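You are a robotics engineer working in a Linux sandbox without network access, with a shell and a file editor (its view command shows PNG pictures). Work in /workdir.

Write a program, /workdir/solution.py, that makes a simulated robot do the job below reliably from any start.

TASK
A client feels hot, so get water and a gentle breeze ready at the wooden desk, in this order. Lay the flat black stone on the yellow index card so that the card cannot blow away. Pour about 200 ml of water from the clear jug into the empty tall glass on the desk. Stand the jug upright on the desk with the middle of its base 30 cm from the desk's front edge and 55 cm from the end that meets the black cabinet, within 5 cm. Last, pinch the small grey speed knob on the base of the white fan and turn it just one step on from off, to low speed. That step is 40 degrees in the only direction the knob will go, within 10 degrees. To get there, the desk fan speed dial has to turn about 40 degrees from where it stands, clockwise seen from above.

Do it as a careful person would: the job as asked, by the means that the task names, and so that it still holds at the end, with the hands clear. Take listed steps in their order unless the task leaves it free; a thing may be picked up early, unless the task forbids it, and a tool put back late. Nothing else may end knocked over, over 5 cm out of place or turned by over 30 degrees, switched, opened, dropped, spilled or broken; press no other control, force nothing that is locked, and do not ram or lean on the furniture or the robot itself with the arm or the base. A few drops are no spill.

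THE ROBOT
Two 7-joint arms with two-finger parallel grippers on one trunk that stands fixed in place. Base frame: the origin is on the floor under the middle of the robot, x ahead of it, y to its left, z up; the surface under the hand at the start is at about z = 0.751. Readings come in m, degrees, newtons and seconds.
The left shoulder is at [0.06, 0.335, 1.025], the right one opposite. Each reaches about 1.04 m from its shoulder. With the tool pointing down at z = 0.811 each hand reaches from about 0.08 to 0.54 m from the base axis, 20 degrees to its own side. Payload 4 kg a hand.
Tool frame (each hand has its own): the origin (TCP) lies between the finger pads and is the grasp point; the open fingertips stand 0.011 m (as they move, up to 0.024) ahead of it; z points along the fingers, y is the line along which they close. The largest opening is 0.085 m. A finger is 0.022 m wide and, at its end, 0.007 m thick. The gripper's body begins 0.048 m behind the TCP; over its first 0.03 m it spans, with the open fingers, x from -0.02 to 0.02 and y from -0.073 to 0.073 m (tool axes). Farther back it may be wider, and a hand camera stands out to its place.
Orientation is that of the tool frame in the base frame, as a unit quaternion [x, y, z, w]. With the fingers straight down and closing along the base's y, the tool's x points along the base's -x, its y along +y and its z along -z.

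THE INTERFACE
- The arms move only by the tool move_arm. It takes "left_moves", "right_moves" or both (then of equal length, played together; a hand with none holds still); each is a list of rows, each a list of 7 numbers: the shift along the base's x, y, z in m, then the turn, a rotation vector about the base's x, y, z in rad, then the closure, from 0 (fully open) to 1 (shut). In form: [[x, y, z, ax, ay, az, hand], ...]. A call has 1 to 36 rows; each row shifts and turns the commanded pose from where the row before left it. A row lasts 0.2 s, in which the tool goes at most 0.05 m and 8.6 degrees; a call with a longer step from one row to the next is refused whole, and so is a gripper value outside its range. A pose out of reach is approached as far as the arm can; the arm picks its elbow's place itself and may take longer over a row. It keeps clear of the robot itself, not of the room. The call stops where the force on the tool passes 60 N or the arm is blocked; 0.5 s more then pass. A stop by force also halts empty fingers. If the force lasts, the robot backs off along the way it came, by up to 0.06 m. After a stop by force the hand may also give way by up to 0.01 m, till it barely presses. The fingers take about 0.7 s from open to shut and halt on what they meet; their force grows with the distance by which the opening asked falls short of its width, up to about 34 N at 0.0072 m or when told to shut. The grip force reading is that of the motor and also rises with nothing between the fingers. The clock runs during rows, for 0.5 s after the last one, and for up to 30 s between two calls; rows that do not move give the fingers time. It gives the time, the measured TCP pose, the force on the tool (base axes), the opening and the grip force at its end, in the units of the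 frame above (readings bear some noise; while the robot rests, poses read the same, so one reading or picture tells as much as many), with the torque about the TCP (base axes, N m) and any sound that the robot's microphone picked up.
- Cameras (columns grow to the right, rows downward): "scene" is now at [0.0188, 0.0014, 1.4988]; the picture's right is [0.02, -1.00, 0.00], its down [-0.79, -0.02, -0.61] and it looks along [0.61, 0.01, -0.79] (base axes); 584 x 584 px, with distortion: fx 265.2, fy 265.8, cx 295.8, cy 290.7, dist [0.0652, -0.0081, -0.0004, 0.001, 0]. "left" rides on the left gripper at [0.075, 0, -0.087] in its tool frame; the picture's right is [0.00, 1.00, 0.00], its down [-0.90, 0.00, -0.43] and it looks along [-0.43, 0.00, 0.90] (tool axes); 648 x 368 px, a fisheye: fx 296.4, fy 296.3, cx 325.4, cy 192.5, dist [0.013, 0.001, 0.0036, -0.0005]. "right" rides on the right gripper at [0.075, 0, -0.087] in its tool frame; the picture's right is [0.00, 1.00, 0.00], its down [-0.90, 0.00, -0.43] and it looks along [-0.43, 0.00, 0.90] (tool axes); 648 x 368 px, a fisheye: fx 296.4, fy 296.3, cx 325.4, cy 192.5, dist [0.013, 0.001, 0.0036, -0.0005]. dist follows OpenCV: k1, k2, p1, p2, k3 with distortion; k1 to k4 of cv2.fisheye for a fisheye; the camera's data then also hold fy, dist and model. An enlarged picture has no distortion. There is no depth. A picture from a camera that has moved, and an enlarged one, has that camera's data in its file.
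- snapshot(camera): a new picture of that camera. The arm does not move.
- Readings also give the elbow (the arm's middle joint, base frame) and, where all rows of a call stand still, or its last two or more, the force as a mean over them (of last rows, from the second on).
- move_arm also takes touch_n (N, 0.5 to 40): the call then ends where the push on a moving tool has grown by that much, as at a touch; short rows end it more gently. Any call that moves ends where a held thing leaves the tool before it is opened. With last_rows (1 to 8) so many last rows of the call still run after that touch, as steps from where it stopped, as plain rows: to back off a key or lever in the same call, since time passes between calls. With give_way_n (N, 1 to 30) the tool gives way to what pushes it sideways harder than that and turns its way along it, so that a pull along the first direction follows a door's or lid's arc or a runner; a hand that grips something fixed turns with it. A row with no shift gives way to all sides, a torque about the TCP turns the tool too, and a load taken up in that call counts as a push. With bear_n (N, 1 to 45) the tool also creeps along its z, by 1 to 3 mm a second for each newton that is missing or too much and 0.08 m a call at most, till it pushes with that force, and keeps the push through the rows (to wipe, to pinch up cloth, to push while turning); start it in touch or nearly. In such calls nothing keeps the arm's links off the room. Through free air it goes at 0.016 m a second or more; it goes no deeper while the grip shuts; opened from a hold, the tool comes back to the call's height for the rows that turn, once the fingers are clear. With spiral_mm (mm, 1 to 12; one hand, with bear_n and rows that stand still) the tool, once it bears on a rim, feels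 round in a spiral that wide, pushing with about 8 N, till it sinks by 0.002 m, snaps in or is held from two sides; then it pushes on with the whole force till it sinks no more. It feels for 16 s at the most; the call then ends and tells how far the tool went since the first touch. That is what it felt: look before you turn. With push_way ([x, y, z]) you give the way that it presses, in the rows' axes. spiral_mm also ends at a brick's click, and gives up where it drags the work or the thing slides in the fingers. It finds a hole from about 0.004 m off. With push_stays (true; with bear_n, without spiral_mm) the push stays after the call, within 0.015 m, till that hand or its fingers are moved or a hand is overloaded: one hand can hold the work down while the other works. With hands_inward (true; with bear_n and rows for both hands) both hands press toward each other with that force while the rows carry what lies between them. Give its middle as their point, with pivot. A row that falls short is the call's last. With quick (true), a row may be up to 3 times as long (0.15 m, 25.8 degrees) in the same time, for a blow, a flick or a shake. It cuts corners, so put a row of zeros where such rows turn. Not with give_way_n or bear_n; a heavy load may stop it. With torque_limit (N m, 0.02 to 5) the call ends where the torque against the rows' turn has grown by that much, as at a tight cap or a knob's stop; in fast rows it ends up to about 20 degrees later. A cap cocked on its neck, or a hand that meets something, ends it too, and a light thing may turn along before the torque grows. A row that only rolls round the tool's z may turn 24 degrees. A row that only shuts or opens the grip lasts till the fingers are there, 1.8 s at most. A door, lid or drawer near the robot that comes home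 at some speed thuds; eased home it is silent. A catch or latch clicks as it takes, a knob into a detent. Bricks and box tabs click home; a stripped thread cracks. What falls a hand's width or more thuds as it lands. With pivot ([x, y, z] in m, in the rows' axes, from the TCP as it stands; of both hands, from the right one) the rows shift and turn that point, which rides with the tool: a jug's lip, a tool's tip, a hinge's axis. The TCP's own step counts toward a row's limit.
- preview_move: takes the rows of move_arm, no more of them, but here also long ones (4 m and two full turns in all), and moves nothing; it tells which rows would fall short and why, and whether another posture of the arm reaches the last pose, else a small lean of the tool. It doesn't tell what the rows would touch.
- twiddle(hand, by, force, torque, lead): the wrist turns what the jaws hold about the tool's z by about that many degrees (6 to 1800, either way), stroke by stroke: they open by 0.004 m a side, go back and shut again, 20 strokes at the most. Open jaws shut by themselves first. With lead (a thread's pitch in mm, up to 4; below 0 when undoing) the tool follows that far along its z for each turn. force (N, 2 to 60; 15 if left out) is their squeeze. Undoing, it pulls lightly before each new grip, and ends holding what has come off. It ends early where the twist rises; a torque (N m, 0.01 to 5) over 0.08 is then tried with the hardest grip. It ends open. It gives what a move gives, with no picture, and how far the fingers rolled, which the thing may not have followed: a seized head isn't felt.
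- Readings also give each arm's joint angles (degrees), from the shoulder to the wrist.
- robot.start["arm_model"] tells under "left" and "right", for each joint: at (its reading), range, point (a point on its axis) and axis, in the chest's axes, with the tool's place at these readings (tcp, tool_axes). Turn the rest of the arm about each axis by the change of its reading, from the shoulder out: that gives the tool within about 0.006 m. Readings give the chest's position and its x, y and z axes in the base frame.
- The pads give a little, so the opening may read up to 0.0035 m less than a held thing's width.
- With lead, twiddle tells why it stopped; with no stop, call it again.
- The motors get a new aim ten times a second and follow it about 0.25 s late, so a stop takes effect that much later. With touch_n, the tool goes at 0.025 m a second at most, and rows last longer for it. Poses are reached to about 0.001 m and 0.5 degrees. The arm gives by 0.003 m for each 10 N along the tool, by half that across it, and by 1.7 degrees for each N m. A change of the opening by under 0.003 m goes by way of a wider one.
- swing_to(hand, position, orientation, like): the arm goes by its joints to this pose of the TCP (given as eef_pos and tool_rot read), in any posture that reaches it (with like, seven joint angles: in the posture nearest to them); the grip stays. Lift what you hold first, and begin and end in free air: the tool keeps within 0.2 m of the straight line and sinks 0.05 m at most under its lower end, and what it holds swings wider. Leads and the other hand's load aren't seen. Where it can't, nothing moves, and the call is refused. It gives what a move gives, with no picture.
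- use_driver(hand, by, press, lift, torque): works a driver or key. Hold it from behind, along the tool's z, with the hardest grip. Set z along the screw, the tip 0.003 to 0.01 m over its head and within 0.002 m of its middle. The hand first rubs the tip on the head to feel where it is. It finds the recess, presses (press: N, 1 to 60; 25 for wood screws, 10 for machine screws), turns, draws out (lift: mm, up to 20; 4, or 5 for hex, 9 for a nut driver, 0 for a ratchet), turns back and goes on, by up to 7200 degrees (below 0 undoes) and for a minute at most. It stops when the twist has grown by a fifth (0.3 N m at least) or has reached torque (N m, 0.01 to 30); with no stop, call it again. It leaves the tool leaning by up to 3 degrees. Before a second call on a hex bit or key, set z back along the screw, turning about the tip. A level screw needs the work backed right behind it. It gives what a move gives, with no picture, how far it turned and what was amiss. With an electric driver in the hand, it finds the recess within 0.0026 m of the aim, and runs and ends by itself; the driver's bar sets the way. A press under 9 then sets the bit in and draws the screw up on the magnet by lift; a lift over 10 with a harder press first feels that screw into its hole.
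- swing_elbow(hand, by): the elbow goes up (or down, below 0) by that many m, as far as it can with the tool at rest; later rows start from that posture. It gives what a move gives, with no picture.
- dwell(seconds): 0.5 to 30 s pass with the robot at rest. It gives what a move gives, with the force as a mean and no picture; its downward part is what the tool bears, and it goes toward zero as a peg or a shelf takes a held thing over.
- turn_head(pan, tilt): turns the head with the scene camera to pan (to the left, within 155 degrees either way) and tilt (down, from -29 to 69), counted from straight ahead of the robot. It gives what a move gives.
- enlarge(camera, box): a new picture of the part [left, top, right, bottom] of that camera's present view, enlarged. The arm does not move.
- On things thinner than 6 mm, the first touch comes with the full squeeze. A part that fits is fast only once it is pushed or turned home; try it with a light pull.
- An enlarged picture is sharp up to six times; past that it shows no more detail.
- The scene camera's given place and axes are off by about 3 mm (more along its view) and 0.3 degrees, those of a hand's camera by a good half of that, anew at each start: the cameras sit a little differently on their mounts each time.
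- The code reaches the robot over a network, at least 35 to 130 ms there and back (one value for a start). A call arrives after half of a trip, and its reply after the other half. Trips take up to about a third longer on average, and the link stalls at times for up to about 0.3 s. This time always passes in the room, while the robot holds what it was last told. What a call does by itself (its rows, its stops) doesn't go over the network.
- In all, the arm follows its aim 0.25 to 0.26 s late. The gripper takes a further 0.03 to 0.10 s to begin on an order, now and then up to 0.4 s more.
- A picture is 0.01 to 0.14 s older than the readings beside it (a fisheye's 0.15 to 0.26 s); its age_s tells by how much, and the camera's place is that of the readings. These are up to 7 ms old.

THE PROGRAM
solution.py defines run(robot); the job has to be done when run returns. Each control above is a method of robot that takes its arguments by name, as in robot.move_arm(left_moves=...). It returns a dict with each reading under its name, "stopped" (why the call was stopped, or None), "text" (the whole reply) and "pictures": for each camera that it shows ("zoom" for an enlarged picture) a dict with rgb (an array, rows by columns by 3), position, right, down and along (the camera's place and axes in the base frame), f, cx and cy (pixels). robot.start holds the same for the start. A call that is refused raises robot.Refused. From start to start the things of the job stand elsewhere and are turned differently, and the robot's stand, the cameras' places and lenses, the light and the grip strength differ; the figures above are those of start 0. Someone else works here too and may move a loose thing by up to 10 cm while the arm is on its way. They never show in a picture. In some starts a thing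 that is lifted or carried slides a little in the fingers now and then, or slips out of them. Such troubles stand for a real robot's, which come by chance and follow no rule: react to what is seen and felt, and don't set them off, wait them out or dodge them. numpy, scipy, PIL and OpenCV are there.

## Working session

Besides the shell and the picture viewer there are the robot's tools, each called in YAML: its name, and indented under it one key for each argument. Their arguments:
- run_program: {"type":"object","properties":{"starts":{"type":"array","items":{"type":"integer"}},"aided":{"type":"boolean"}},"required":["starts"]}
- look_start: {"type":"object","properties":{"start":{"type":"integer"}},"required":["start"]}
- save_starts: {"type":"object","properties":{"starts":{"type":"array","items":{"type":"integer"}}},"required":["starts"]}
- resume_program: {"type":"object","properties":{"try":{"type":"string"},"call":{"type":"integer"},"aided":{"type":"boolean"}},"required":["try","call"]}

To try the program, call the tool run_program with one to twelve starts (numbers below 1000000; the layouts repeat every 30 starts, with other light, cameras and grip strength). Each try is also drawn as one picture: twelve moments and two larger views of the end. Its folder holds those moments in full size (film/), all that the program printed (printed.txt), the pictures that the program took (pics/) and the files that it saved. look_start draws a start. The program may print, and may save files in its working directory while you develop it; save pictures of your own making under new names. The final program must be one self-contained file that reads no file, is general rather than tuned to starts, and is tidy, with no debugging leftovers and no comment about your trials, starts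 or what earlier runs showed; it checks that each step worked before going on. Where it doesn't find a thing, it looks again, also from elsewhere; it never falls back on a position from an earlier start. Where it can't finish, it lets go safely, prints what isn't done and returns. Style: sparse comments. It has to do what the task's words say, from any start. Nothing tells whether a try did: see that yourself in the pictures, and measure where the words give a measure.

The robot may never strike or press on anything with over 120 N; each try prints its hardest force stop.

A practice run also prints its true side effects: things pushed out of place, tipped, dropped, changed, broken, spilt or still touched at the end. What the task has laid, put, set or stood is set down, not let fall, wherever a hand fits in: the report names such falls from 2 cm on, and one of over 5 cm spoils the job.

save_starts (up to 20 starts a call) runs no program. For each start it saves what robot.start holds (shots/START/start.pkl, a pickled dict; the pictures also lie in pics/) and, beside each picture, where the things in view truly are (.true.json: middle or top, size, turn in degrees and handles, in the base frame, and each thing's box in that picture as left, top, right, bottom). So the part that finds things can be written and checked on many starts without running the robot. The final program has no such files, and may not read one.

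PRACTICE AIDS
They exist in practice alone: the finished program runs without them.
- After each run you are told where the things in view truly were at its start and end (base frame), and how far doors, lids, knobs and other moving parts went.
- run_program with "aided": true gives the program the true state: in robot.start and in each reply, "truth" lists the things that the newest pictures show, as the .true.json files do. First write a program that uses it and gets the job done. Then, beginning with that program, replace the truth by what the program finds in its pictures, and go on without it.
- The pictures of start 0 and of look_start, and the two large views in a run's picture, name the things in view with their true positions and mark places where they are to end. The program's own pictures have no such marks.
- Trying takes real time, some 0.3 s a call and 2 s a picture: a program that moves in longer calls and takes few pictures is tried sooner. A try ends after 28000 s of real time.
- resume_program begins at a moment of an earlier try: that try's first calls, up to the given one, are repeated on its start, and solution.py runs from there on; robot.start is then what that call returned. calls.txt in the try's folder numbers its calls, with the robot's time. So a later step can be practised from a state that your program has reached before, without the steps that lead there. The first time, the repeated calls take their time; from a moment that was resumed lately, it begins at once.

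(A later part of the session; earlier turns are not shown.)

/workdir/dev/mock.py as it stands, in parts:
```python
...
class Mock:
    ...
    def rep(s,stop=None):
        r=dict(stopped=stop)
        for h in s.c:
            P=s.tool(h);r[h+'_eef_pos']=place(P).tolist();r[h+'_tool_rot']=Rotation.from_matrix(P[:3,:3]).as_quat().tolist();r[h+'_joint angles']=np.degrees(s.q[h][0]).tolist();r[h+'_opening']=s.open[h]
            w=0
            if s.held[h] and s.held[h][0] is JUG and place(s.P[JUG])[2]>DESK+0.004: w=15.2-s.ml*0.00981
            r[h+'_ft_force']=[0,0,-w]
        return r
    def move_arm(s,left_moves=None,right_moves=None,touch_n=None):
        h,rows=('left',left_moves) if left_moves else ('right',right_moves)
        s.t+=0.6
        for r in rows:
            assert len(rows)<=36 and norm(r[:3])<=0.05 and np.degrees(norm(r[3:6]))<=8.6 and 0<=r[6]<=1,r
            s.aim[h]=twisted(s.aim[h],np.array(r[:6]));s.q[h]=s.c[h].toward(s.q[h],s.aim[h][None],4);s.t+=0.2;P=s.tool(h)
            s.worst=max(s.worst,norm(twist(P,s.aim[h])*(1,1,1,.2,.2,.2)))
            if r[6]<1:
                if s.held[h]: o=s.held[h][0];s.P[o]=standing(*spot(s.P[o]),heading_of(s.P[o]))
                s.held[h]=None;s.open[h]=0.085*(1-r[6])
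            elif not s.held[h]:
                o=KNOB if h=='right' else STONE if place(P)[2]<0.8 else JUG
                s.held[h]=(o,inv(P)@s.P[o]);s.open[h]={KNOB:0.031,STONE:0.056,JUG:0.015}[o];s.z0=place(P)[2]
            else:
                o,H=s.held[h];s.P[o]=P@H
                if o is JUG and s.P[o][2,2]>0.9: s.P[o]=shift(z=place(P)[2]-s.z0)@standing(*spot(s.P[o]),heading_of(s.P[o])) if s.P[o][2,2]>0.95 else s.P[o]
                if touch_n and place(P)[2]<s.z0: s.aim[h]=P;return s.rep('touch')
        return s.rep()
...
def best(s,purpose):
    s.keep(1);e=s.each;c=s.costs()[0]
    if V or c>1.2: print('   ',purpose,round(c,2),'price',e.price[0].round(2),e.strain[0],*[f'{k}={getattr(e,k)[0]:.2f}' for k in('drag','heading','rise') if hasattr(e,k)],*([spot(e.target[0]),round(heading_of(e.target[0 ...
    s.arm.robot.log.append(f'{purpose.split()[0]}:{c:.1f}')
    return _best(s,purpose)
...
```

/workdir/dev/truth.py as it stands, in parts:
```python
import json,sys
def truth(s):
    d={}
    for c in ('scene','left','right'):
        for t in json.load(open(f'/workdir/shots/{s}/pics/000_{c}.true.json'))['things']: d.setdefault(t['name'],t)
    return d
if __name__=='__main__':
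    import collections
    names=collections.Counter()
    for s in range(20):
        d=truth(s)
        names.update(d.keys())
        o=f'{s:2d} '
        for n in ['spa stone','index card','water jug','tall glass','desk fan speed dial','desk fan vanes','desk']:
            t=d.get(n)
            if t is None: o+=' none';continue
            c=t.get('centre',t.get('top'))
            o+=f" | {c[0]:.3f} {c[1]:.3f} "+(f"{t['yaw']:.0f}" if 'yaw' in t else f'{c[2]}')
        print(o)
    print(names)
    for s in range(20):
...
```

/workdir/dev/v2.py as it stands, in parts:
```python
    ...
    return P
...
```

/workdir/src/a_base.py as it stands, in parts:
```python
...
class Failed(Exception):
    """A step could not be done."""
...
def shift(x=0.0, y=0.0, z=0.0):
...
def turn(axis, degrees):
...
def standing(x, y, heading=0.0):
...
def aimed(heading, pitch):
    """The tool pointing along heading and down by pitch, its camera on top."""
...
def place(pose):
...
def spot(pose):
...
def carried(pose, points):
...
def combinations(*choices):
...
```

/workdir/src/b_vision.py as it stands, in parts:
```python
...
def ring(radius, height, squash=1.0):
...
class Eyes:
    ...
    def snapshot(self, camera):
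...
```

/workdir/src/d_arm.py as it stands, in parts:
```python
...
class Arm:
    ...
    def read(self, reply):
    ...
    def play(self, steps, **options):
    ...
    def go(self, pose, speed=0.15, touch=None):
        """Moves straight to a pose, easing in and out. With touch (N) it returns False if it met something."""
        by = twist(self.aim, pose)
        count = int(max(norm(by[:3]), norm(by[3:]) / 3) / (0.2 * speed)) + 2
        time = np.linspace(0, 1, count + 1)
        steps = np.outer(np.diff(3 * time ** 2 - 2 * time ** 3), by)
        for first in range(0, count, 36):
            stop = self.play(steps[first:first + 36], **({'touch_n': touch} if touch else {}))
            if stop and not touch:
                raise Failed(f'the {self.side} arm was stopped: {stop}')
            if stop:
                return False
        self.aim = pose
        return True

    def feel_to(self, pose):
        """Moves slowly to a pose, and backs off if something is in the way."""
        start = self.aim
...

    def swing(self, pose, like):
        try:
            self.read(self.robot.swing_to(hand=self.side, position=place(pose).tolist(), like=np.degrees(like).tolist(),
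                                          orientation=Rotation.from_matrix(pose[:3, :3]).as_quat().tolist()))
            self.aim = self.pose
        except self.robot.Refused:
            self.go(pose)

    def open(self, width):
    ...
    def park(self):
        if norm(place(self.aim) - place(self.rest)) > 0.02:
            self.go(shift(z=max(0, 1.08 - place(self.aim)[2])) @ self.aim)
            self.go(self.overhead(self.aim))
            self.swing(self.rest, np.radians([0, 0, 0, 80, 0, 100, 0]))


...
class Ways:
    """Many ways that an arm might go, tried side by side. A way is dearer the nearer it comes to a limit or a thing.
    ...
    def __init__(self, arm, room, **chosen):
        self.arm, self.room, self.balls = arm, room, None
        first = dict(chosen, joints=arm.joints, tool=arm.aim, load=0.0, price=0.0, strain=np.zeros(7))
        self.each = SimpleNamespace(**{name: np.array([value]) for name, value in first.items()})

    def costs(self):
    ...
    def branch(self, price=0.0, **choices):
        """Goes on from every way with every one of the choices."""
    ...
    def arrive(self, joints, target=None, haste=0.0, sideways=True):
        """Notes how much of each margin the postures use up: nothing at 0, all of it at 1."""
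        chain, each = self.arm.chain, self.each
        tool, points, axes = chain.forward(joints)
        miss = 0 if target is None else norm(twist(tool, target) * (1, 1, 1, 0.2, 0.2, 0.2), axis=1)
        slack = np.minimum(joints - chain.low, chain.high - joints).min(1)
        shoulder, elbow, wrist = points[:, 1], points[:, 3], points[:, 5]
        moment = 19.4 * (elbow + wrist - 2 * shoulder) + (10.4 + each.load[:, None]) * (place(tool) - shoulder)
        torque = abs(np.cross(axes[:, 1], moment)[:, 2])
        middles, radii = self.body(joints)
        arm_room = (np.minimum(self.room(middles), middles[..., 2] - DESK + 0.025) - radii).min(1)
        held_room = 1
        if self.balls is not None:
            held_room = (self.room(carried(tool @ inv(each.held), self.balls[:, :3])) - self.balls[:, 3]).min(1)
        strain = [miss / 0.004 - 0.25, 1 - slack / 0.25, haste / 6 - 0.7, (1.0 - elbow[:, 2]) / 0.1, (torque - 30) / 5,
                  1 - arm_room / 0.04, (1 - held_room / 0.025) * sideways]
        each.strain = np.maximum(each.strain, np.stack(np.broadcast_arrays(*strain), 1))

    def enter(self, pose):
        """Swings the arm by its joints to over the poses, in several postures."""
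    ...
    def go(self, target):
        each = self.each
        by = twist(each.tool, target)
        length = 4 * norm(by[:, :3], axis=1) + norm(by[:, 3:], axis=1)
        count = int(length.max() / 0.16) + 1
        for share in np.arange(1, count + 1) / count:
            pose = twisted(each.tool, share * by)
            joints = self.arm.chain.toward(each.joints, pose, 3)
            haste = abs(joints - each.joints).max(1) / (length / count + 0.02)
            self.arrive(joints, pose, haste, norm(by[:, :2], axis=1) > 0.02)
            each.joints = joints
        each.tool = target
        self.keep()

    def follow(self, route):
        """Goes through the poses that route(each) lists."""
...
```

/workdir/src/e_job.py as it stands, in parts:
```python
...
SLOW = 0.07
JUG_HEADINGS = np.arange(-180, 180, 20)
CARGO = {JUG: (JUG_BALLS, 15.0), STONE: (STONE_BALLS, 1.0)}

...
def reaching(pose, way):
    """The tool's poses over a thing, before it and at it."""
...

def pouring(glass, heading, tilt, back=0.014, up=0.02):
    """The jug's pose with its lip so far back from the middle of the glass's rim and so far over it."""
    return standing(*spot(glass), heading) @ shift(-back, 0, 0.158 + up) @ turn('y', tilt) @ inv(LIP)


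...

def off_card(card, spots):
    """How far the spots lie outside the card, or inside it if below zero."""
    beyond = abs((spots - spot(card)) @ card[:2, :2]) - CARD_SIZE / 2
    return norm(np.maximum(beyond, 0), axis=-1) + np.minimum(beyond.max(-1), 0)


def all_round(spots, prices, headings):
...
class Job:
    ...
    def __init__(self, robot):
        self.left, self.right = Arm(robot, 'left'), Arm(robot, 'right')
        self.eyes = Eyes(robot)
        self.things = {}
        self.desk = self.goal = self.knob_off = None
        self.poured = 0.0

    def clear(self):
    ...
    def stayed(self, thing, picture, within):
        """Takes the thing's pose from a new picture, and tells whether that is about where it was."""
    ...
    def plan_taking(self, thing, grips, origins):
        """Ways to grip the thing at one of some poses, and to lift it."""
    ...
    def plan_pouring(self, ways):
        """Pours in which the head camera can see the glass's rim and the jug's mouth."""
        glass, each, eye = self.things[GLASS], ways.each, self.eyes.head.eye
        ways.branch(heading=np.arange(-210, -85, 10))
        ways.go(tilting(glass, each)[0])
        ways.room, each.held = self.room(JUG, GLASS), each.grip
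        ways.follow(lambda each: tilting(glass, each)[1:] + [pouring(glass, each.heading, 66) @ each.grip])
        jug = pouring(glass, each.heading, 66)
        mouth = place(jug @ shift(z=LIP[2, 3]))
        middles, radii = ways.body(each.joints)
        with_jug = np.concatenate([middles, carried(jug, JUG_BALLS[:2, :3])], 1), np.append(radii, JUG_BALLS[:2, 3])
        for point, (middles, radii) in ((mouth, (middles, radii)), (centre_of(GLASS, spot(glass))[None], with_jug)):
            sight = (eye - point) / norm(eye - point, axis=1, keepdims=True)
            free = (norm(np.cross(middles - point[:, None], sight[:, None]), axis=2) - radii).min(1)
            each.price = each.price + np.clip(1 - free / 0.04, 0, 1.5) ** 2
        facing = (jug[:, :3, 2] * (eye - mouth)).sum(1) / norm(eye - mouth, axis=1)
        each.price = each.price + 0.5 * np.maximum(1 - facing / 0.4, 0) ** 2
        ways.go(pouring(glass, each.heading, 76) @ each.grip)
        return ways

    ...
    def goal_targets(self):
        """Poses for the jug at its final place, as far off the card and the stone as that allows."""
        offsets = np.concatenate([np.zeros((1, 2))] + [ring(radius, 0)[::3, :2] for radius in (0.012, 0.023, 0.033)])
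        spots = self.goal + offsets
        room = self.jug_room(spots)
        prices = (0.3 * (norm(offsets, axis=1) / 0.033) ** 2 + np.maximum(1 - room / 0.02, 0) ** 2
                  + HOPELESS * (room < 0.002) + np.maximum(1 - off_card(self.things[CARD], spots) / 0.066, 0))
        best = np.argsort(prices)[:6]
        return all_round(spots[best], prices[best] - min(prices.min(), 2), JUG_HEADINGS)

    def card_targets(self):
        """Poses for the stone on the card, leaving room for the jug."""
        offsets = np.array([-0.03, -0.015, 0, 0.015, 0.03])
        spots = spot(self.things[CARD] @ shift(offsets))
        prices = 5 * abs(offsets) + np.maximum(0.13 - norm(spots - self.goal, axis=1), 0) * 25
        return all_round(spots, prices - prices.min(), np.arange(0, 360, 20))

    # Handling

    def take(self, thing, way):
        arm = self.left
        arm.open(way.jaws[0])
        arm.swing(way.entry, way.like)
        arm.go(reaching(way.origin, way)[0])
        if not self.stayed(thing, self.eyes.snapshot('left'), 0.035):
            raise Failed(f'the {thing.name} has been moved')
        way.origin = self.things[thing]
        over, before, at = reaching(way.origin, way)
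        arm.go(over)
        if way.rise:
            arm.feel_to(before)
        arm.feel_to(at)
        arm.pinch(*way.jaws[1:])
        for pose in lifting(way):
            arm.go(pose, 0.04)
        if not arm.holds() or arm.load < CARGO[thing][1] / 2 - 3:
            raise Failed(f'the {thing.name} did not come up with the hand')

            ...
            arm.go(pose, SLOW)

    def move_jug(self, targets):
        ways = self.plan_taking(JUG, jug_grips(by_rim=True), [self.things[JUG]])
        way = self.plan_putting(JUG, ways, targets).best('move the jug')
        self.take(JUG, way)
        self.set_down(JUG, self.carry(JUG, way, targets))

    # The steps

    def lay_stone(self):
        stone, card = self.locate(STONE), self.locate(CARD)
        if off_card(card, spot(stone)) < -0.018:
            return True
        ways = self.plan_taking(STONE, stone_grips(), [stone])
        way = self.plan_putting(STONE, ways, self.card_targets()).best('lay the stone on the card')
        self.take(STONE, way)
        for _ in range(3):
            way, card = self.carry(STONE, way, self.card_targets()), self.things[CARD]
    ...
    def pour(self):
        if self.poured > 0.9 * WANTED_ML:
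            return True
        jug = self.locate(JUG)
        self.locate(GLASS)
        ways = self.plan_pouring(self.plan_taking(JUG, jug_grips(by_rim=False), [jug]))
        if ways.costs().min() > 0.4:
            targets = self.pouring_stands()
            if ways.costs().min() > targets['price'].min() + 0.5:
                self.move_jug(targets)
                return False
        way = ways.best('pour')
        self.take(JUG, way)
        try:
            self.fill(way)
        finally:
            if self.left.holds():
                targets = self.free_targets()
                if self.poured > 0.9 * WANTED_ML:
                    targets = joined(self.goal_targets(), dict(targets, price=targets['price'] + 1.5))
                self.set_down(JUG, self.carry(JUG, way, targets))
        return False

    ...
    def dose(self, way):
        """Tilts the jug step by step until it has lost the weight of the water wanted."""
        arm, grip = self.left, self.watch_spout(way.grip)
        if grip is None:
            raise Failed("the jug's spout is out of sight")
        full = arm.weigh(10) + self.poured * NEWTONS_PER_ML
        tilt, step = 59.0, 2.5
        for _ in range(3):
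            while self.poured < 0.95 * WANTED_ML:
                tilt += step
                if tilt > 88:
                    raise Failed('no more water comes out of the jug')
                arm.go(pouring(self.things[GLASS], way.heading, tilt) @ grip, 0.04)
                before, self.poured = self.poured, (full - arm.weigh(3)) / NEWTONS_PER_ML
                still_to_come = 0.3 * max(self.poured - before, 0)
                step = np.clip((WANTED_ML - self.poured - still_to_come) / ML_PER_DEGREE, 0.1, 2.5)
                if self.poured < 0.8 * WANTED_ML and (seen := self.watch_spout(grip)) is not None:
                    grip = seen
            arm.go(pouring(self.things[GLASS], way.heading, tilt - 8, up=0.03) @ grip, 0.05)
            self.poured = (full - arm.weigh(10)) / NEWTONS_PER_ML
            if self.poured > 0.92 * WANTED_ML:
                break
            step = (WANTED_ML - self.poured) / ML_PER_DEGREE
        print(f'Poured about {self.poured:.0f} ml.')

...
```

```bash
cd /workdir && python - <<'EOF'
p='src/d_arm.py';s=open(p).read()
s=s.replace("strain=np.zeros(7)","strain=np.zeros(8)")
s=s.replace("""        strain = [miss / 0.004 - 0.25, 1 - slack / 0.25, haste / 6 - 0.7, (1.0 - elbow[:, 2]) / 0.1, (torque - 30) / 5,
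                  1 - arm_room / 0.04, (1 - held_room / 0.025) * sideways]""","""        strain = [miss / 0.004 - 0.25, 1 - slack / 0.25, haste / 6 - 0.5, abs(joints[:, 5]) / 4,
                  (1.0 - elbow[:, 2]) / 0.1, (torque - 30) / 5, 1 - arm_room / 0.045, (1 - held_room / 0.03) * sideways]""")
s=s.replace("""            self.arrive(joints, pose, haste, norm(by[:, :2], axis=1) > 0.02)
""","""            self.arrive(joints, pose, haste, norm(by[:, :2], axis=1) > 0.02)
            each.price = each.price + 0.02 * norm(joints - each.joints, axis=1)
""")
open(p,'w').write(s)
p='src/e_job.py';s=open(p).read()
s=s.replace("if ways.costs().min() > 0.4:","if ways.costs().min() > 0.7:")
open(p,'w').write(s)
EOF
cd dev && (python mock.py 0 1 2 3 4 5 6 7 8 9 > /tmp/m0.txt 2>&1 & python mock.py 10 11 12 13 14 15 16 17 18 19 > /tmp/m1.txt 2>&1; wait); cat /tmp/m0.txt /tmp/m1.txt | grep -v -e '^All done' -e '^Poured' | cut -c1-210
```

```text
0 stone[0.3  0.34]-54 card[0.65 0.24]118 jug[0.82 0.05]-9 glass[0.29 0.02]56
   lay:0.4 set:0.2 move:1.2 set:0.6 pour:0.2 pour:0.1 set:0.1 reach:0.2 | ml 190 goal 0.005 card 0.186 worst 0.000 sim 301 cpu 36
1 stone[0.39 0.17]93 card[0.58 0.23]66 jug[0.95 0.09]-8 glass[ 0.43 -0.09]-45
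    move the jug 1.39 price 1.22 [ 0.    0.    0.    0.41  0.    0.06  0.   -0.  ] drag=0.24 rise=0.00 [0.65 0.04] -60 q [-19.  21. -35.  96. -24.  30.  51.]
   lay:0.3 set:0.2 move:1.4 set:0.4 pour:0.3 pour:0.2 set:0.2 reach:0.2 | ml 190 goal 0.005 card 0.075 worst 0.000 sim 293 cpu 35
2 stone[0.38 0.06]10 card[0.73 0.17]-83 jug[ 0.79 -0.05]1 glass[ 0.29 -0.14]-34
   lay:0.3 set:0.2 move:1.2 set:0.4 pour:0.3 pour:0.2 set:0.1 reach:0.2 | ml 190 goal 0.005 card 0.178 worst 0.223 sim 297 cpu 40
3 stone[0.4  0.26]55 card[0.46 0.05]-179 jug[0.62 0.14]93 glass[ 0.3  -0.24]-180
   lay:0.3 set:0.2 move:0.8 set:0.7 pour:0.4 pour:0.3 set:0.1 reach:0.2 | ml 190 goal 0.038 card 0.011 worst 0.000 sim 290 cpu 43
4 stone[0.34 0.25]-172 card[ 0.57 -0.02]-82 jug[0.91 0.07]161 glass[ 0.4  -0.33]-117
    move the jug 2.57 price 1.98 [0.   0.   0.   0.41 0.   0.09 0.   0.65] drag=0.18 rise=0.00 [0.6  0.18] -140 q [ 78.  56.  85.  68. -16.  79. -66.]
    set the jug down 1.67 price 1.24 [0.   0.   0.   0.34 0.   0.   0.   0.57] rise=0.00 [0.6  0.18] -140 q [ 78.  55.  85.  68. -15.  79. -66.]
   lay:0.4 set:0.2 move:2.6 set:1.7 pour:1.1 pour:1.0 set:0.2 reach:0.2 | ml 190 goal 0.028 card 0.057 worst 0.007 sim 296 cpu 61
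5 stone[0.38 0.12]-50 card[0.52 0.3 ]-24 jug[0.82 0.11]114 glass[ 0.34 -0.23]101
   lay:0.3 set:0.2 move:1.1 set:0.4 pour:0.3 pour:0.2 set:0.1 reach:0.2 | ml 190 goal 0.005 card 0.204 worst 0.000 sim 288 cpu 41
6 stone[ 0.37 -0.03]146 card[0.6  0.01]-95 jug[0.92 0.06]-172 glass[ 0.3  -0.19]-74
    move the jug 1.29 price 1.08 [ 0.    0.    0.    0.42  0.    0.18  0.   -0.  ] drag=0.18 rise=0.00 [0.65 0.17] -120 q [ 65.  40.  43.  67.  19.  88. -99.]
   lay:0.3 set:0.2 move:1.3 set:0.4 pour:0.3 pour:0.1 set:0.1 reach:0.2 | ml 190 goal 0.030 card 0.033 worst 0.017 sim 290 cpu 51
7 stone[ 0.46 -0.02]151 card[0.51 0.21]169 jug[0.71 0.07]85 glass[ 0.33 -0.29]179
    move the jug 1.56 price 1.37 [ 0.    0.    0.    0.43  0.    0.02  0.   -0.  ] drag=0.00 rise=0.00 [0.42 0.05] -160 q [  68.   31.   18.   67.   19.   95. -112.]
    set the jug down 1.39 price 1.29 [ 0.    0.    0.    0.33  0.    0.    0.   -0.  ] rise=0.00 [0.42 0.05] 160 q [ 70.  18.   6.  86.  29.  75. -92.]
   lay:0.3 set:0.2 move:1.6 set:1.4 pour:1.1 pour:1.0 set:0.2 reach:0.2 | ml 190 goal 0.005 card 0.122 worst 0.000 sim 285 cpu 61
8 stone[0.33 0.26]-39 card[0.55 0.24]158 jug[0.82 0.03]-78 glass[0.3  0.01]78
   lay:0.4 set:0.1 pour:0.7 pour:0.2 set:0.2 reach:0.2 | ml 190 goal 0.005 card 0.110 worst 0.000 sim 253 cpu 15
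9 stone[0.41 0.28]65 card[0.68 0.22]146 jug[0.74 0.05]166 glass[0.32 0.01]98
   lay:0.3 set:0.2 move:0.7 set:0.5 pour:0.3 pour:0.1 set:0.1 reach:0.2 | ml 190 goal 0.005 card 0.175 worst 0.000 sim 283 cpu 41
10 stone[0.29 0.1 ]-106 card[0.63 0.23]21 jug[0.73 0.  ]180 glass[ 0.26 -0.21]161
   lay:0.3 set:0.2 move:0.9 set:0.5 pour:0.3 pour:0.2 set:0.1 reach:0.2 | ml 190 goal 0.005 card 0.149 worst 0.000 sim 283 cpu 34
11 stone[0.37 0.34]147 card[0.61 0.17]-178 jug[0.95 0.08]165 glass[ 0.43 -0.18]12
    move the jug 1.68 price 1.19 [0.   0.37 0.   0.41 0.   0.24 0.   0.36] drag=0.18 rise=0.00 [0.47 0.05] 160 q [ -77.   23. -118.  125.   16.   23.    8.]
   lay:0.3 set:0.2 move:1.7 set:0.5 pour:0.3 pour:0.1 set:0.0 reach:0.2 | ml 190 goal 0.005 card 0.079 worst 0.000 sim 289 cpu 34
12 stone[0.35 0.35]-94 card[0.63 0.21]-48 jug[0.6 0. ]-42 glass[ 0.38 -0.37]74
    move the jug 4.15 price 3.97 [ 0.    0.    0.    0.42  0.    0.    0.   -0.  ] drag=0.00 rise=0.00 [0.6  0.05] -60 q [-18.  37. -51.  69.   7.  65.  47.]
    set the jug down 3.93 price 3.85 [ 0.    0.    0.    0.28  0.    0.    0.   -0.  ] rise=0.00 [0.6  0.05] -60 q [-18.  37. -51.  69.   7.  65.  47.]
    pour 3.82 price 2.83 [ 0.    0.    0.    0.42  0.    0.88  0.2  -0.  ] drag=0.00 heading=-100.00 rise=0.10 q [ 81.  56. -11.  64. -91. -96. 129.]
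    pour 3.79 price 2.8 [0.   0.   0.   0.42 0.   0.88 0.2  0.  ] heading=-100.00 rise=0.10 q [ 81.  56. -11.  64. -91. -96. 129.]
   lay:0.3 set:0.2 move:4.2 set:3.9 pour:3.8 pour:3.8 set:0.3 reach:0.2 | ml 190 goal 0.005 card 0.168 worst 0.000 sim 290 cpu 56
13 stone[0.45 0.29]-117 card[0.52 0.09]7 jug[0.72 0.11]48 glass[0.27 0.04]-132
   lay:0.3 set:0.2 move:0.8 set:0.6 pour:0.3 pour:0.1 set:0.2 reach:0.2 | ml 190 goal 0.030 card 0.024 worst 0.000 sim 291 cpu 38
14 stone[0.35 0.2 ]71 card[0.64 0.09]-10 jug[0.9  0.02]-75 glass[ 0.37 -0.32]-132
    move the jug 1.88 price 1.27 [0.   0.   0.   0.42 0.   0.57 0.   0.34] drag=0.12 rise=0.00 [ 0.65 -0.06] -100 q [-17.  50. -67.  67.   7.  62.  60.]
   lay:0.3 set:0.2 move:1.9 set:0.8 pour:0.5 pour:0.4 set:0.1 reach:0.2 | ml 190 goal 0.005 card 0.066 worst 0.015 sim 287 cpu 49
15 stone[0.3  0.27]-32 card[0.69 0.18]44 jug[ 0.69 -0.01]-171 glass[ 0.42 -0.31]-28
   lay:0.4 set:0.2 move:0.9 set:0.7 pour:0.5 pour:0.5 set:0.1 reach:0.2 | ml 190 goal 0.005 card 0.159 worst 0.000 sim 291 cpu 41
16 stone[0.24 0.11]-5 card[0.66 0.19]105 jug[0.86 0.04]8 glass[ 0.28 -0.21]-94
    move the jug 1.37 price 1.1 [ 0.    0.    0.    0.42  0.    0.3   0.   -0.  ] drag=0.12 rise=0.00 [ 0.6  -0.01] -60 q [-32.  28. -70. 101.  29.  26.  -1.]
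   lay:0.4 set:0.2 move:1.4 set:0.5 pour:0.3 pour:0.3 set:0.2 reach:0.2 | ml 190 goal 0.005 card 0.155 worst 0.000 sim 301 cpu 48
17 stone[ 0.36 -0.  ]177 card[0.55 0.02]-111 jug[0.88 0.09]101 glass[ 0.41 -0.21]-83
    move the jug 1.28 price 1.08 [ 0.    0.    0.    0.42  0.    0.17  0.   -0.  ] drag=0.18 rise=0.00 [0.47 0.17] -140 q [  54.   31.   23.   67.   16.   96. -113.]
    set the jug down 1.6 price 1.58 [ 0.    0.    0.    0.16  0.    0.    0.   -0.  ] rise=0.10 [0.71 0.05] -120 q [-55.  46. -83. 123. -24. -23.  59.]
    move the jug 11.11 price 10.87 [0.   0.   0.   0.38 0.   0.   0.   0.3 ] drag=0.00 rise=0.10 [0.54 0.02] -140 q [-62.  53. -88. 120. -11.   1.  60.]
Trouble: the arm has no way to move the jug.
    move the jug 11.11 price 10.87 [0.   0.   0.   0.38 0.   0.   0.   0.3 ] drag=0.00 rise=0.10 [0.54 0.02] -140 q [-62.  53. -88. 120. -11.   1.  60.]
Trouble: the arm has no way to move the jug.
    move the jug 11.11 price 10.87 [0.   0.   0.   0.38 0.   0.   0.   0.3 ] drag=0.00 rise=0.10 [0.54 0.02] -140 q [-62.  53. -88. 120. -11.   1.  60.]
Trouble: the arm has no way to move the jug.
    move the jug 11.11 price 10.87 [0.   0.   0.   0.38 0.   0.   0.   0.3 ] drag=0.00 rise=0.10 [0.54 0.02] -140 q [-62.  53. -88. 120. -11.   1.  60.]
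Trouble: the arm has no way to move the jug.
    move the jug 11.11 price 10.87 [0.   0.   0.   0.38 0.   0.   0.   0.3 ] drag=0.00 rise=0.10 [0.54 0.02] -140 q [-62.  53. -88. 120. -11.   1.  60.]
Trouble: the arm has no way to move the jug.
    move the jug 11.11 price 10.87 [0.   0.   0.   0.38 0.   0.   0.   0.3 ] drag=0.00 rise=0.10 [0.54 0.02] -140 q [-62.  53. -88. 120. -11.   1.  60.]
Trouble: the arm has no way to move the jug.
    move the jug 11.11 price 10.87 [0.   0.   0.   0.38 0.   0.   0.   0.3 ] drag=0.00 rise=0.10 [0.54 0.02] -140 q [-62.  53. -88. 120. -11.   1.  60.]
Trouble: the arm has no way to move the jug.
    move the jug 11.11 price 10.87 [0.   0.   0.   0.38 0.   0.   0.   0.3 ] drag=0.00 rise=0.10 [0.54 0.02] -140 q [-62.  53. -88. 120. -11.   1.  60.]
Trouble: the arm has no way to move the jug.
    move the jug 11.11 price 10.87 [0.   0.   0.   0.38 0.   0.   0.   0.3 ] drag=0.00 rise=0.10 [0.54 0.02] -140 q [-62.  53. -88. 120. -11.   1.  60.]
Trouble: the arm has no way to move the jug.
Not done: standing the jug in its place; setting the fan to low
   lay:0.3 set:0.2 move:1.3 set:0.5 pour:0.3 pour:0.2 set:1.6 move:11.1 move:11.1 move:11.1 move:11.1 move:11.1 move:11.1 move:11.1 move:11.1 move:11.1 | ml 190 goal 0.155 card 0.104 worst 0.000 sim 247 cpu 111
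18 stone[ 0.34 -0.01]125 card[0.66 0.08]-119 jug[0.86 0.06]26 glass[ 0.47 -0.24]-173
    move the jug 2.19 price 1.31 [0.   0.   0.   0.42 0.   0.24 0.   0.8 ] drag=0.12 rise=0.00 [0.53 0.17] -40 q [ -73.   47. -102.  109.   34.   42.   16.]
   lay:0.3 set:0.2 move:2.2 set:0.8 pour:0.5 pour:0.4 set:0.2 reach:0.3 | ml 190 goal 0.018 card 0.060 worst 0.063 sim 296 cpu 42
19 stone[0.52 0.06]-24 card[ 0.59 -0.07]28 jug[0.8 0. ]166 glass[ 0.32 -0.04]93
    move the jug 1.25 price 0.95 [ 0.    0.    0.    0.43  0.    0.34  0.   -0.  ] drag=0.06 rise=0.00 [0.65 0.12] -120 q [ 80.  59.  91.  68. -17.  91. -73.]
   lay:0.3 set:0.2 move:1.3 set:0.6 pour:0.2 pour:0.1 set:0.1 reach:0.2 | ml 190 goal 0.022 card 0.063 worst 0.075 sim 287 cpu 42
```

```bash
cd /workdir && python - <<'EOF'
p='src/d_arm.py';s=open(p).read()
s=s.replace("""            self.go(shift(z=max(0, 1.08 - place(self.aim)[2])) @ self.aim)
""","")
s=s.replace("""    def swing(self, pose, like):""","""    def wipe(self, by):
        \"\"\"Slides the fingertips sideways, pressing lightly on what they touch.\"\"\"
        self.play([np.array([*by, 0, 0, 0, 0]) / 10] * 10, bear_n=5)
        self.aim = self.pose

    def swing(self, pose, like):""")
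open(p,'w').write(s)
p='src/e_job.py';s=open(p).read()
a=s.index("def pouring(");b=s.index("def off_card(")
s=s[:a]+'''def pouring(glass, way, tilt, back=0.014, up=0.02):
    """The jug's pose with its lip so far back from the glass's middle and over its rim, or higher to keep its foot up."""
    height = np.maximum(0.158 + up, way.foot + LIP[2, 3] * np.cos(np.radians(tilt)))
    return standing(*spot(glass), way.heading) @ shift(-back, 0, height) @ turn('y', tilt) @ inv(LIP)


def tilting(glass, way):
    """The tool's poses that bring the jug to the glass and tilt it, short of pouring."""
    return [pouring(glass, way, 25, 0.06, 0.09) @ way.hanging, pouring(glass, way, 48, 0.03, 0.06) @ way.grip,
            pouring(glass, way, 57, 0.02, 0.04) @ way.grip]


'''+s[b:]
s=s.replace("""        ways.branch(heading=np.arange(-210, -85, 10))
""","""        heading, foot = combinations(np.arange(-210, -95, 10), [0.05, 0.115])
        ways.branch(heading=heading, foot=foot, price=0.4 * (foot > 0.05))
""")
s=s.replace("pouring(glass, each.heading,","pouring(glass, each,").replace("pouring(self.things[GLASS], way.heading,","pouring(self.things[GLASS], way,")
s=s.replace("""        offsets = np.array([-0.03, -0.015, 0, 0.015, 0.03])
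        spots = spot(self.things[CARD] @ shift(offsets))
        prices = 5 * abs(offsets) + np.maximum(0.13 - norm(spots - self.goal, axis=1), 0) * 25
        return all_round(spots, prices - prices.min(), np.arange(0, 360, 20))
""","""        offset, heading = combinations([-0.028, -0.014, 0, 0.014, 0.028], np.arange(0, 360, 20))
        stones = self.things[CARD] @ shift(offset) @ turn('z', heading)
        gap = norm(carried(stones, STONE.points)[..., :2] - self.goal, axis=2).min(1)
        prices = 8 * abs(offset) + 25 * np.maximum(0.095 - gap, 0)
        return dict(target=stones, price=prices - prices.min())
""")
s=s.replace("""        offsets = np.concatenate([np.zeros((1, 2))] + [ring(radius, 0)[::3, :2] for radius in (0.012, 0.023, 0.033)])
        spots = self.goal + offsets
""","""        spots = self.goal + LEEWAY
""").replace("norm(offsets, axis=1) / 0.033","norm(LEEWAY, axis=1) / 0.033")
s=s.replace("CARGO = {","LEEWAY = np.concatenate([np.zeros((1, 2))] + [ring(radius, 0)[::3, :2] for radius in (0.012, 0.023, 0.033)])\nCARGO = {")
s=s.replace("""    def take(self, thing, way):
        arm = self.left
        arm.open(way.jaws[0])
        arm.swing(way.entry, way.like)
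        arm.go(reaching(way.origin, way)[0])
        if not self.stayed(thing, self.eyes.snapshot('left'), 0.035):
            raise Failed(f'the {thing.name} has been moved')
        way.origin = self.things[thing]
        over, before, at = reaching(way.origin, way)
        arm.go(over)
""","""    def hover(self, thing, way):
        \"\"\"Brings the open hand over the thing, and centres it there by its own camera.\"\"\"
        self.left.open(way.jaws[0])
        self.left.swing(way.entry, way.like)
        self.left.go(reaching(way.origin, way)[0])
        if not self.stayed(thing, self.eyes.snapshot('left'), 0.035):
            raise Failed(f'the {thing.name} has been moved')
        way.origin = self.things[thing]
        self.left.go(reaching(way.origin, way)[0])

    def take(self, thing, way):
        self.hover(thing, way)
        arm, (_, before, at) = self.left, reaching(way.origin, way)
""")
s=s.replace("""    # The steps

""","""    def nudge_card(self):
        \"\"\"Slides the card a little if it covers the jug's place. Tells whether it did.\"\"\"
        card, arm = self.things[CARD], self.left
        slides = np.concatenate([np.zeros((1, 2)), ring(0.025, 0)[::2, :2], ring(0.04, 0)[::2, :2]])
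        gaps = off_card(card, self.goal + LEEWAY - slides[:, None]).max(1)
        room = self.room(CARD)(carried(shift(*slides.T) @ card, CARD.points)).min(1)
        merit = np.minimum(gaps, 0.08) - 0.1 * norm(slides, axis=1) - (room < min(room[0], 0.015))
        if self.nudged or gaps[0] > 0.06 or merit.argmax() == 0:
            return False
        slide = slides[merit.argmax()]
        heading, pitch = combinations(np.arange(0, 360, 30), [90, 75])
        ways = Ways(arm, self.room(CARD), origin=card, rise=0.0, jaws=[0.002])
        ways.branch(grip=shift(z=0.002) @ aimed(heading, pitch) @ shift(z=-0.024), price=(90 - pitch) / 50)
        ways.enter(reaching(card, ways.each)[0])
        ways.follow(lambda each: reaching(card, each) + reaching(shift(*slide) @ card, each)[::-1])
        way = ways.best('slide the card')
        self.hover(CARD, way)
        arm.go(shift(z=0.015) @ way.origin @ way.grip, SLOW)
        if arm.go(shift(z=-0.01) @ way.origin @ way.grip, 0.01, touch=2):
            raise Failed('the fingers did not meet the card')
        self.nudged = True
        arm.wipe(slide)
        arm.go(arm.aim @ shift(z=-0.1), SLOW)
        return True

    # The steps

""")
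s=s.replace("""            return True
        ways = self.plan_taking(STONE""","""            return True
        if self.nudge_card():
            return False
        ways = self.plan_taking(STONE""")
s=s.replace("        self.poured = 0.0\n","        self.poured, self.nudged = 0.0, False\n")
open(p,'w').write(s)
p='dev/mock.py';s=open(p).read()
s=s.replace("touch_n=None):","touch_n=None,bear_n=None):")
s=s.replace("                s.held[h]=None;s.open","                if bear_n: s.P[CARD]=shift(*r[:2])@s.P[CARD]\n                if touch_n==2 and place(P)[2]<DESK+0.026: s.aim[h]=P;return s.rep('touch')\n                s.held[h]=None;s.open")
s=s.replace("('drag','heading','rise')","('drag','heading','rise','foot')").replace("c>1.2","c>1.6")
open(p,'w').write(s)
EOF
cd dev && (python mock.py 2 3 4 6 7  > /tmp/m0.txt 2>&1 & python mock.py 12 13 17 18 19 > /tmp/m1.txt 2>&1; wait); cat /tmp/m0.txt /tmp/m1.txt | grep -v -e '^All done' -e '^Poured' | cut -c1-210
```

```text
2 stone[0.38 0.06]10 card[0.73 0.17]-83 jug[ 0.79 -0.05]1 glass[ 0.29 -0.14]-34
   lay:0.3 set:0.2 move:1.2 set:0.4 pour:0.3 pour:0.2 set:0.1 reach:0.2 | ml 190 goal 0.005 card 0.178 worst 0.000 sim 290 cpu 50
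3 stone[0.4  0.26]55 card[0.46 0.05]-179 jug[0.62 0.14]93 glass[ 0.3  -0.24]-180
   slide:0.2 lay:0.3 set:0.2 move:0.8 set:0.6 pour:0.4 pour:0.3 set:0.1 reach:0.2 | ml 190 goal 0.028 card 0.041 worst 0.000 sim 317 cpu 52
4 stone[0.34 0.25]-172 card[ 0.57 -0.02]-82 jug[0.91 0.07]161 glass[ 0.4  -0.33]-117
    move the jug 2.25 price 1.65 [0.   0.   0.   0.41 0.   0.09 0.   0.65] drag=0.18 rise=0.00 [0.6  0.18] -140 q [ 78.  56.  85.  68. -16.  79. -66.]
   slide:0.2 lay:0.4 set:0.2 move:2.2 set:1.4 pour:0.8 pour:0.7 set:0.2 reach:0.2 | ml 190 goal 0.007 card 0.061 worst 0.000 sim 324 cpu 64
6 stone[ 0.37 -0.03]146 card[0.6  0.01]-95 jug[0.92 0.06]-172 glass[ 0.3  -0.19]-74
    move the jug 1.82 price 1.07 [0.   0.   0.   0.42 0.   0.18 0.   0.73] drag=0.18 rise=0.00 [0.65 0.17] -120 q [ 65.  40.  43.  67.  19.  88. -99.]
   slide:0.2 lay:0.3 set:0.2 move:1.8 set:0.4 pour:0.3 pour:0.1 set:0.0 reach:0.2 | ml 190 goal 0.007 card 0.059 worst 0.000 sim 322 cpu 57
7 stone[ 0.46 -0.02]151 card[0.51 0.21]169 jug[0.71 0.07]85 glass[ 0.33 -0.29]179
   lay:0.3 set:0.2 move:1.3 set:1.2 pour:0.9 pour:0.8 set:0.6 reach:0.2 | ml 190 goal 0.009 card 0.132 worst 0.000 sim 279 cpu 75
12 stone[0.35 0.35]-94 card[0.63 0.21]-48 jug[0.6 0. ]-42 glass[ 0.38 -0.37]74
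    move the jug 2.15 price 1.97 [ 0.    0.    0.    0.42  0.    0.    0.   -0.  ] drag=0.00 rise=0.00 [0.48 0.17] -160 q [-28.  46. -68.  64.  11.  94.  89.]
    set the jug down 2.02 price 1.85 [ 0.    0.    0.    0.41  0.    0.    0.   -0.  ] rise=0.00 [0.48 0.17] -160 q [-28.  46. -68.  64.  11.  94.  89.]
    pour 1.63 price 0.57 [0.   0.   0.   0.43 0.   0.41 0.   0.84] drag=0.00 heading=-150.00 rise=0.10 foot=0.12 q [ 28.  62. -67.  97. -27. -72. 137.]
    set the jug down 2.41 price 1.67 [0.   0.   0.   0.19 0.   0.   0.   0.84] rise=0.10 [0.48 0.17] -140 q [-86.  36. -68. 120. -57.  44. 114.]
   lay:0.3 set:0.2 move:2.1 set:2.0 pour:1.6 pour:1.6 set:2.4 move:0.2 set:0.1 reach:0.2 | ml 190 goal 0.005 card 0.168 worst 0.000 sim 345 cpu 84
13 stone[0.45 0.29]-117 card[0.52 0.09]7 jug[0.72 0.11]48 glass[0.27 0.04]-132
   slide:0.2 lay:0.3 set:0.2 move:0.8 set:0.6 pour:0.3 pour:0.1 set:0.1 reach:0.2 | ml 190 goal 0.024 card 0.066 worst 0.000 sim 326 cpu 50
17 stone[ 0.36 -0.  ]177 card[0.55 0.02]-111 jug[0.88 0.09]101 glass[ 0.41 -0.21]-83
   slide:0.2 lay:0.3 set:0.2 move:1.3 set:0.6 pour:0.3 pour:0.2 set:0.1 reach:0.2 | ml 190 goal 0.035 card 0.036 worst 0.000 sim 319 cpu 43
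18 stone[ 0.34 -0.01]125 card[0.66 0.08]-119 jug[0.86 0.06]26 glass[ 0.47 -0.24]-173
    move the jug 12.56 price 1.24 [0.   0.   0.   0.42 0.   1.03 0.   0.3 ] drag=0.06 rise=0.00 [0.53 0.17] -40 q [ -74.   44. -100.  109.   29.   40.   21.]
Trouble: the arm has no way to move the jug.
    move the jug 12.56 price 1.24 [0.   0.   0.   0.42 0.   1.03 0.   0.3 ] drag=0.06 rise=0.00 [0.53 0.17] -40 q [ -74.   44. -100.  109.   29.   40.   21.]
Trouble: the arm has no way to move the jug.
    move the jug 12.56 price 1.24 [0.   0.   0.   0.42 0.   1.03 0.   0.3 ] drag=0.06 rise=0.00 [0.53 0.17] -40 q [ -74.   44. -100.  109.   29.   40.   21.]
Trouble: the arm has no way to move the jug.
    move the jug 12.56 price 1.24 [0.   0.   0.   0.42 0.   1.03 0.   0.3 ] drag=0.06 rise=0.00 [0.53 0.17] -40 q [ -74.   44. -100.  109.   29.   40.   21.]
Trouble: the arm has no way to move the jug.
    move the jug 12.56 price 1.24 [0.   0.   0.   0.42 0.   1.03 0.   0.3 ] drag=0.06 rise=0.00 [0.53 0.17] -40 q [ -74.   44. -100.  109.   29.   40.   21.]
Trouble: the arm has no way to move the jug.
    move the jug 12.56 price 1.24 [0.   0.   0.   0.42 0.   1.03 0.   0.3 ] drag=0.06 rise=0.00 [0.53 0.17] -40 q [ -74.   44. -100.  109.   29.   40.   21.]
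Trouble: the arm has no way to move the jug.
    move the jug 12.56 price 1.24 [0.   0.   0.   0.42 0.   1.03 0.   0.3 ] drag=0.06 rise=0.00 [0.53 0.17] -40 q [ -74.   44. -100.  109.   29.   40.   21.]
Trouble: the arm has no way to move the jug.
    move the jug 12.56 price 1.24 [0.   0.   0.   0.42 0.   1.03 0.   0.3 ] drag=0.06 rise=0.00 [0.53 0.17] -40 q [ -74.   44. -100.  109.   29.   40.   21.]
Trouble: the arm has no way to move the jug.
    move the jug 12.56 price 1.24 [0.   0.   0.   0.42 0.   1.03 0.   0.3 ] drag=0.06 rise=0.00 [0.53 0.17] -40 q [ -74.   44. -100.  109.   29.   40.   21.]
Trouble: the arm has no way to move the jug.
Not done: pouring the water; standing the jug in its place; setting the fan to low
   lay:0.3 set:0.2 move:12.6 move:12.6 move:12.6 move:12.6 move:12.6 move:12.6 move:12.6 move:12.6 move:12.6 | ml 0 goal 0.315 card 0.157 worst 0.000 sim 78 cpu 246
19 stone[0.52 0.06]-24 card[ 0.59 -0.07]28 jug[0.8 0. ]166 glass[ 0.32 -0.04]93
   lay:0.3 set:0.2 move:1.3 set:0.6 pour:0.2 pour:0.1 set:0.1 reach:0.2 | ml 190 goal 0.030 card 0.072 worst 0.000 sim 282 cpu 39
```

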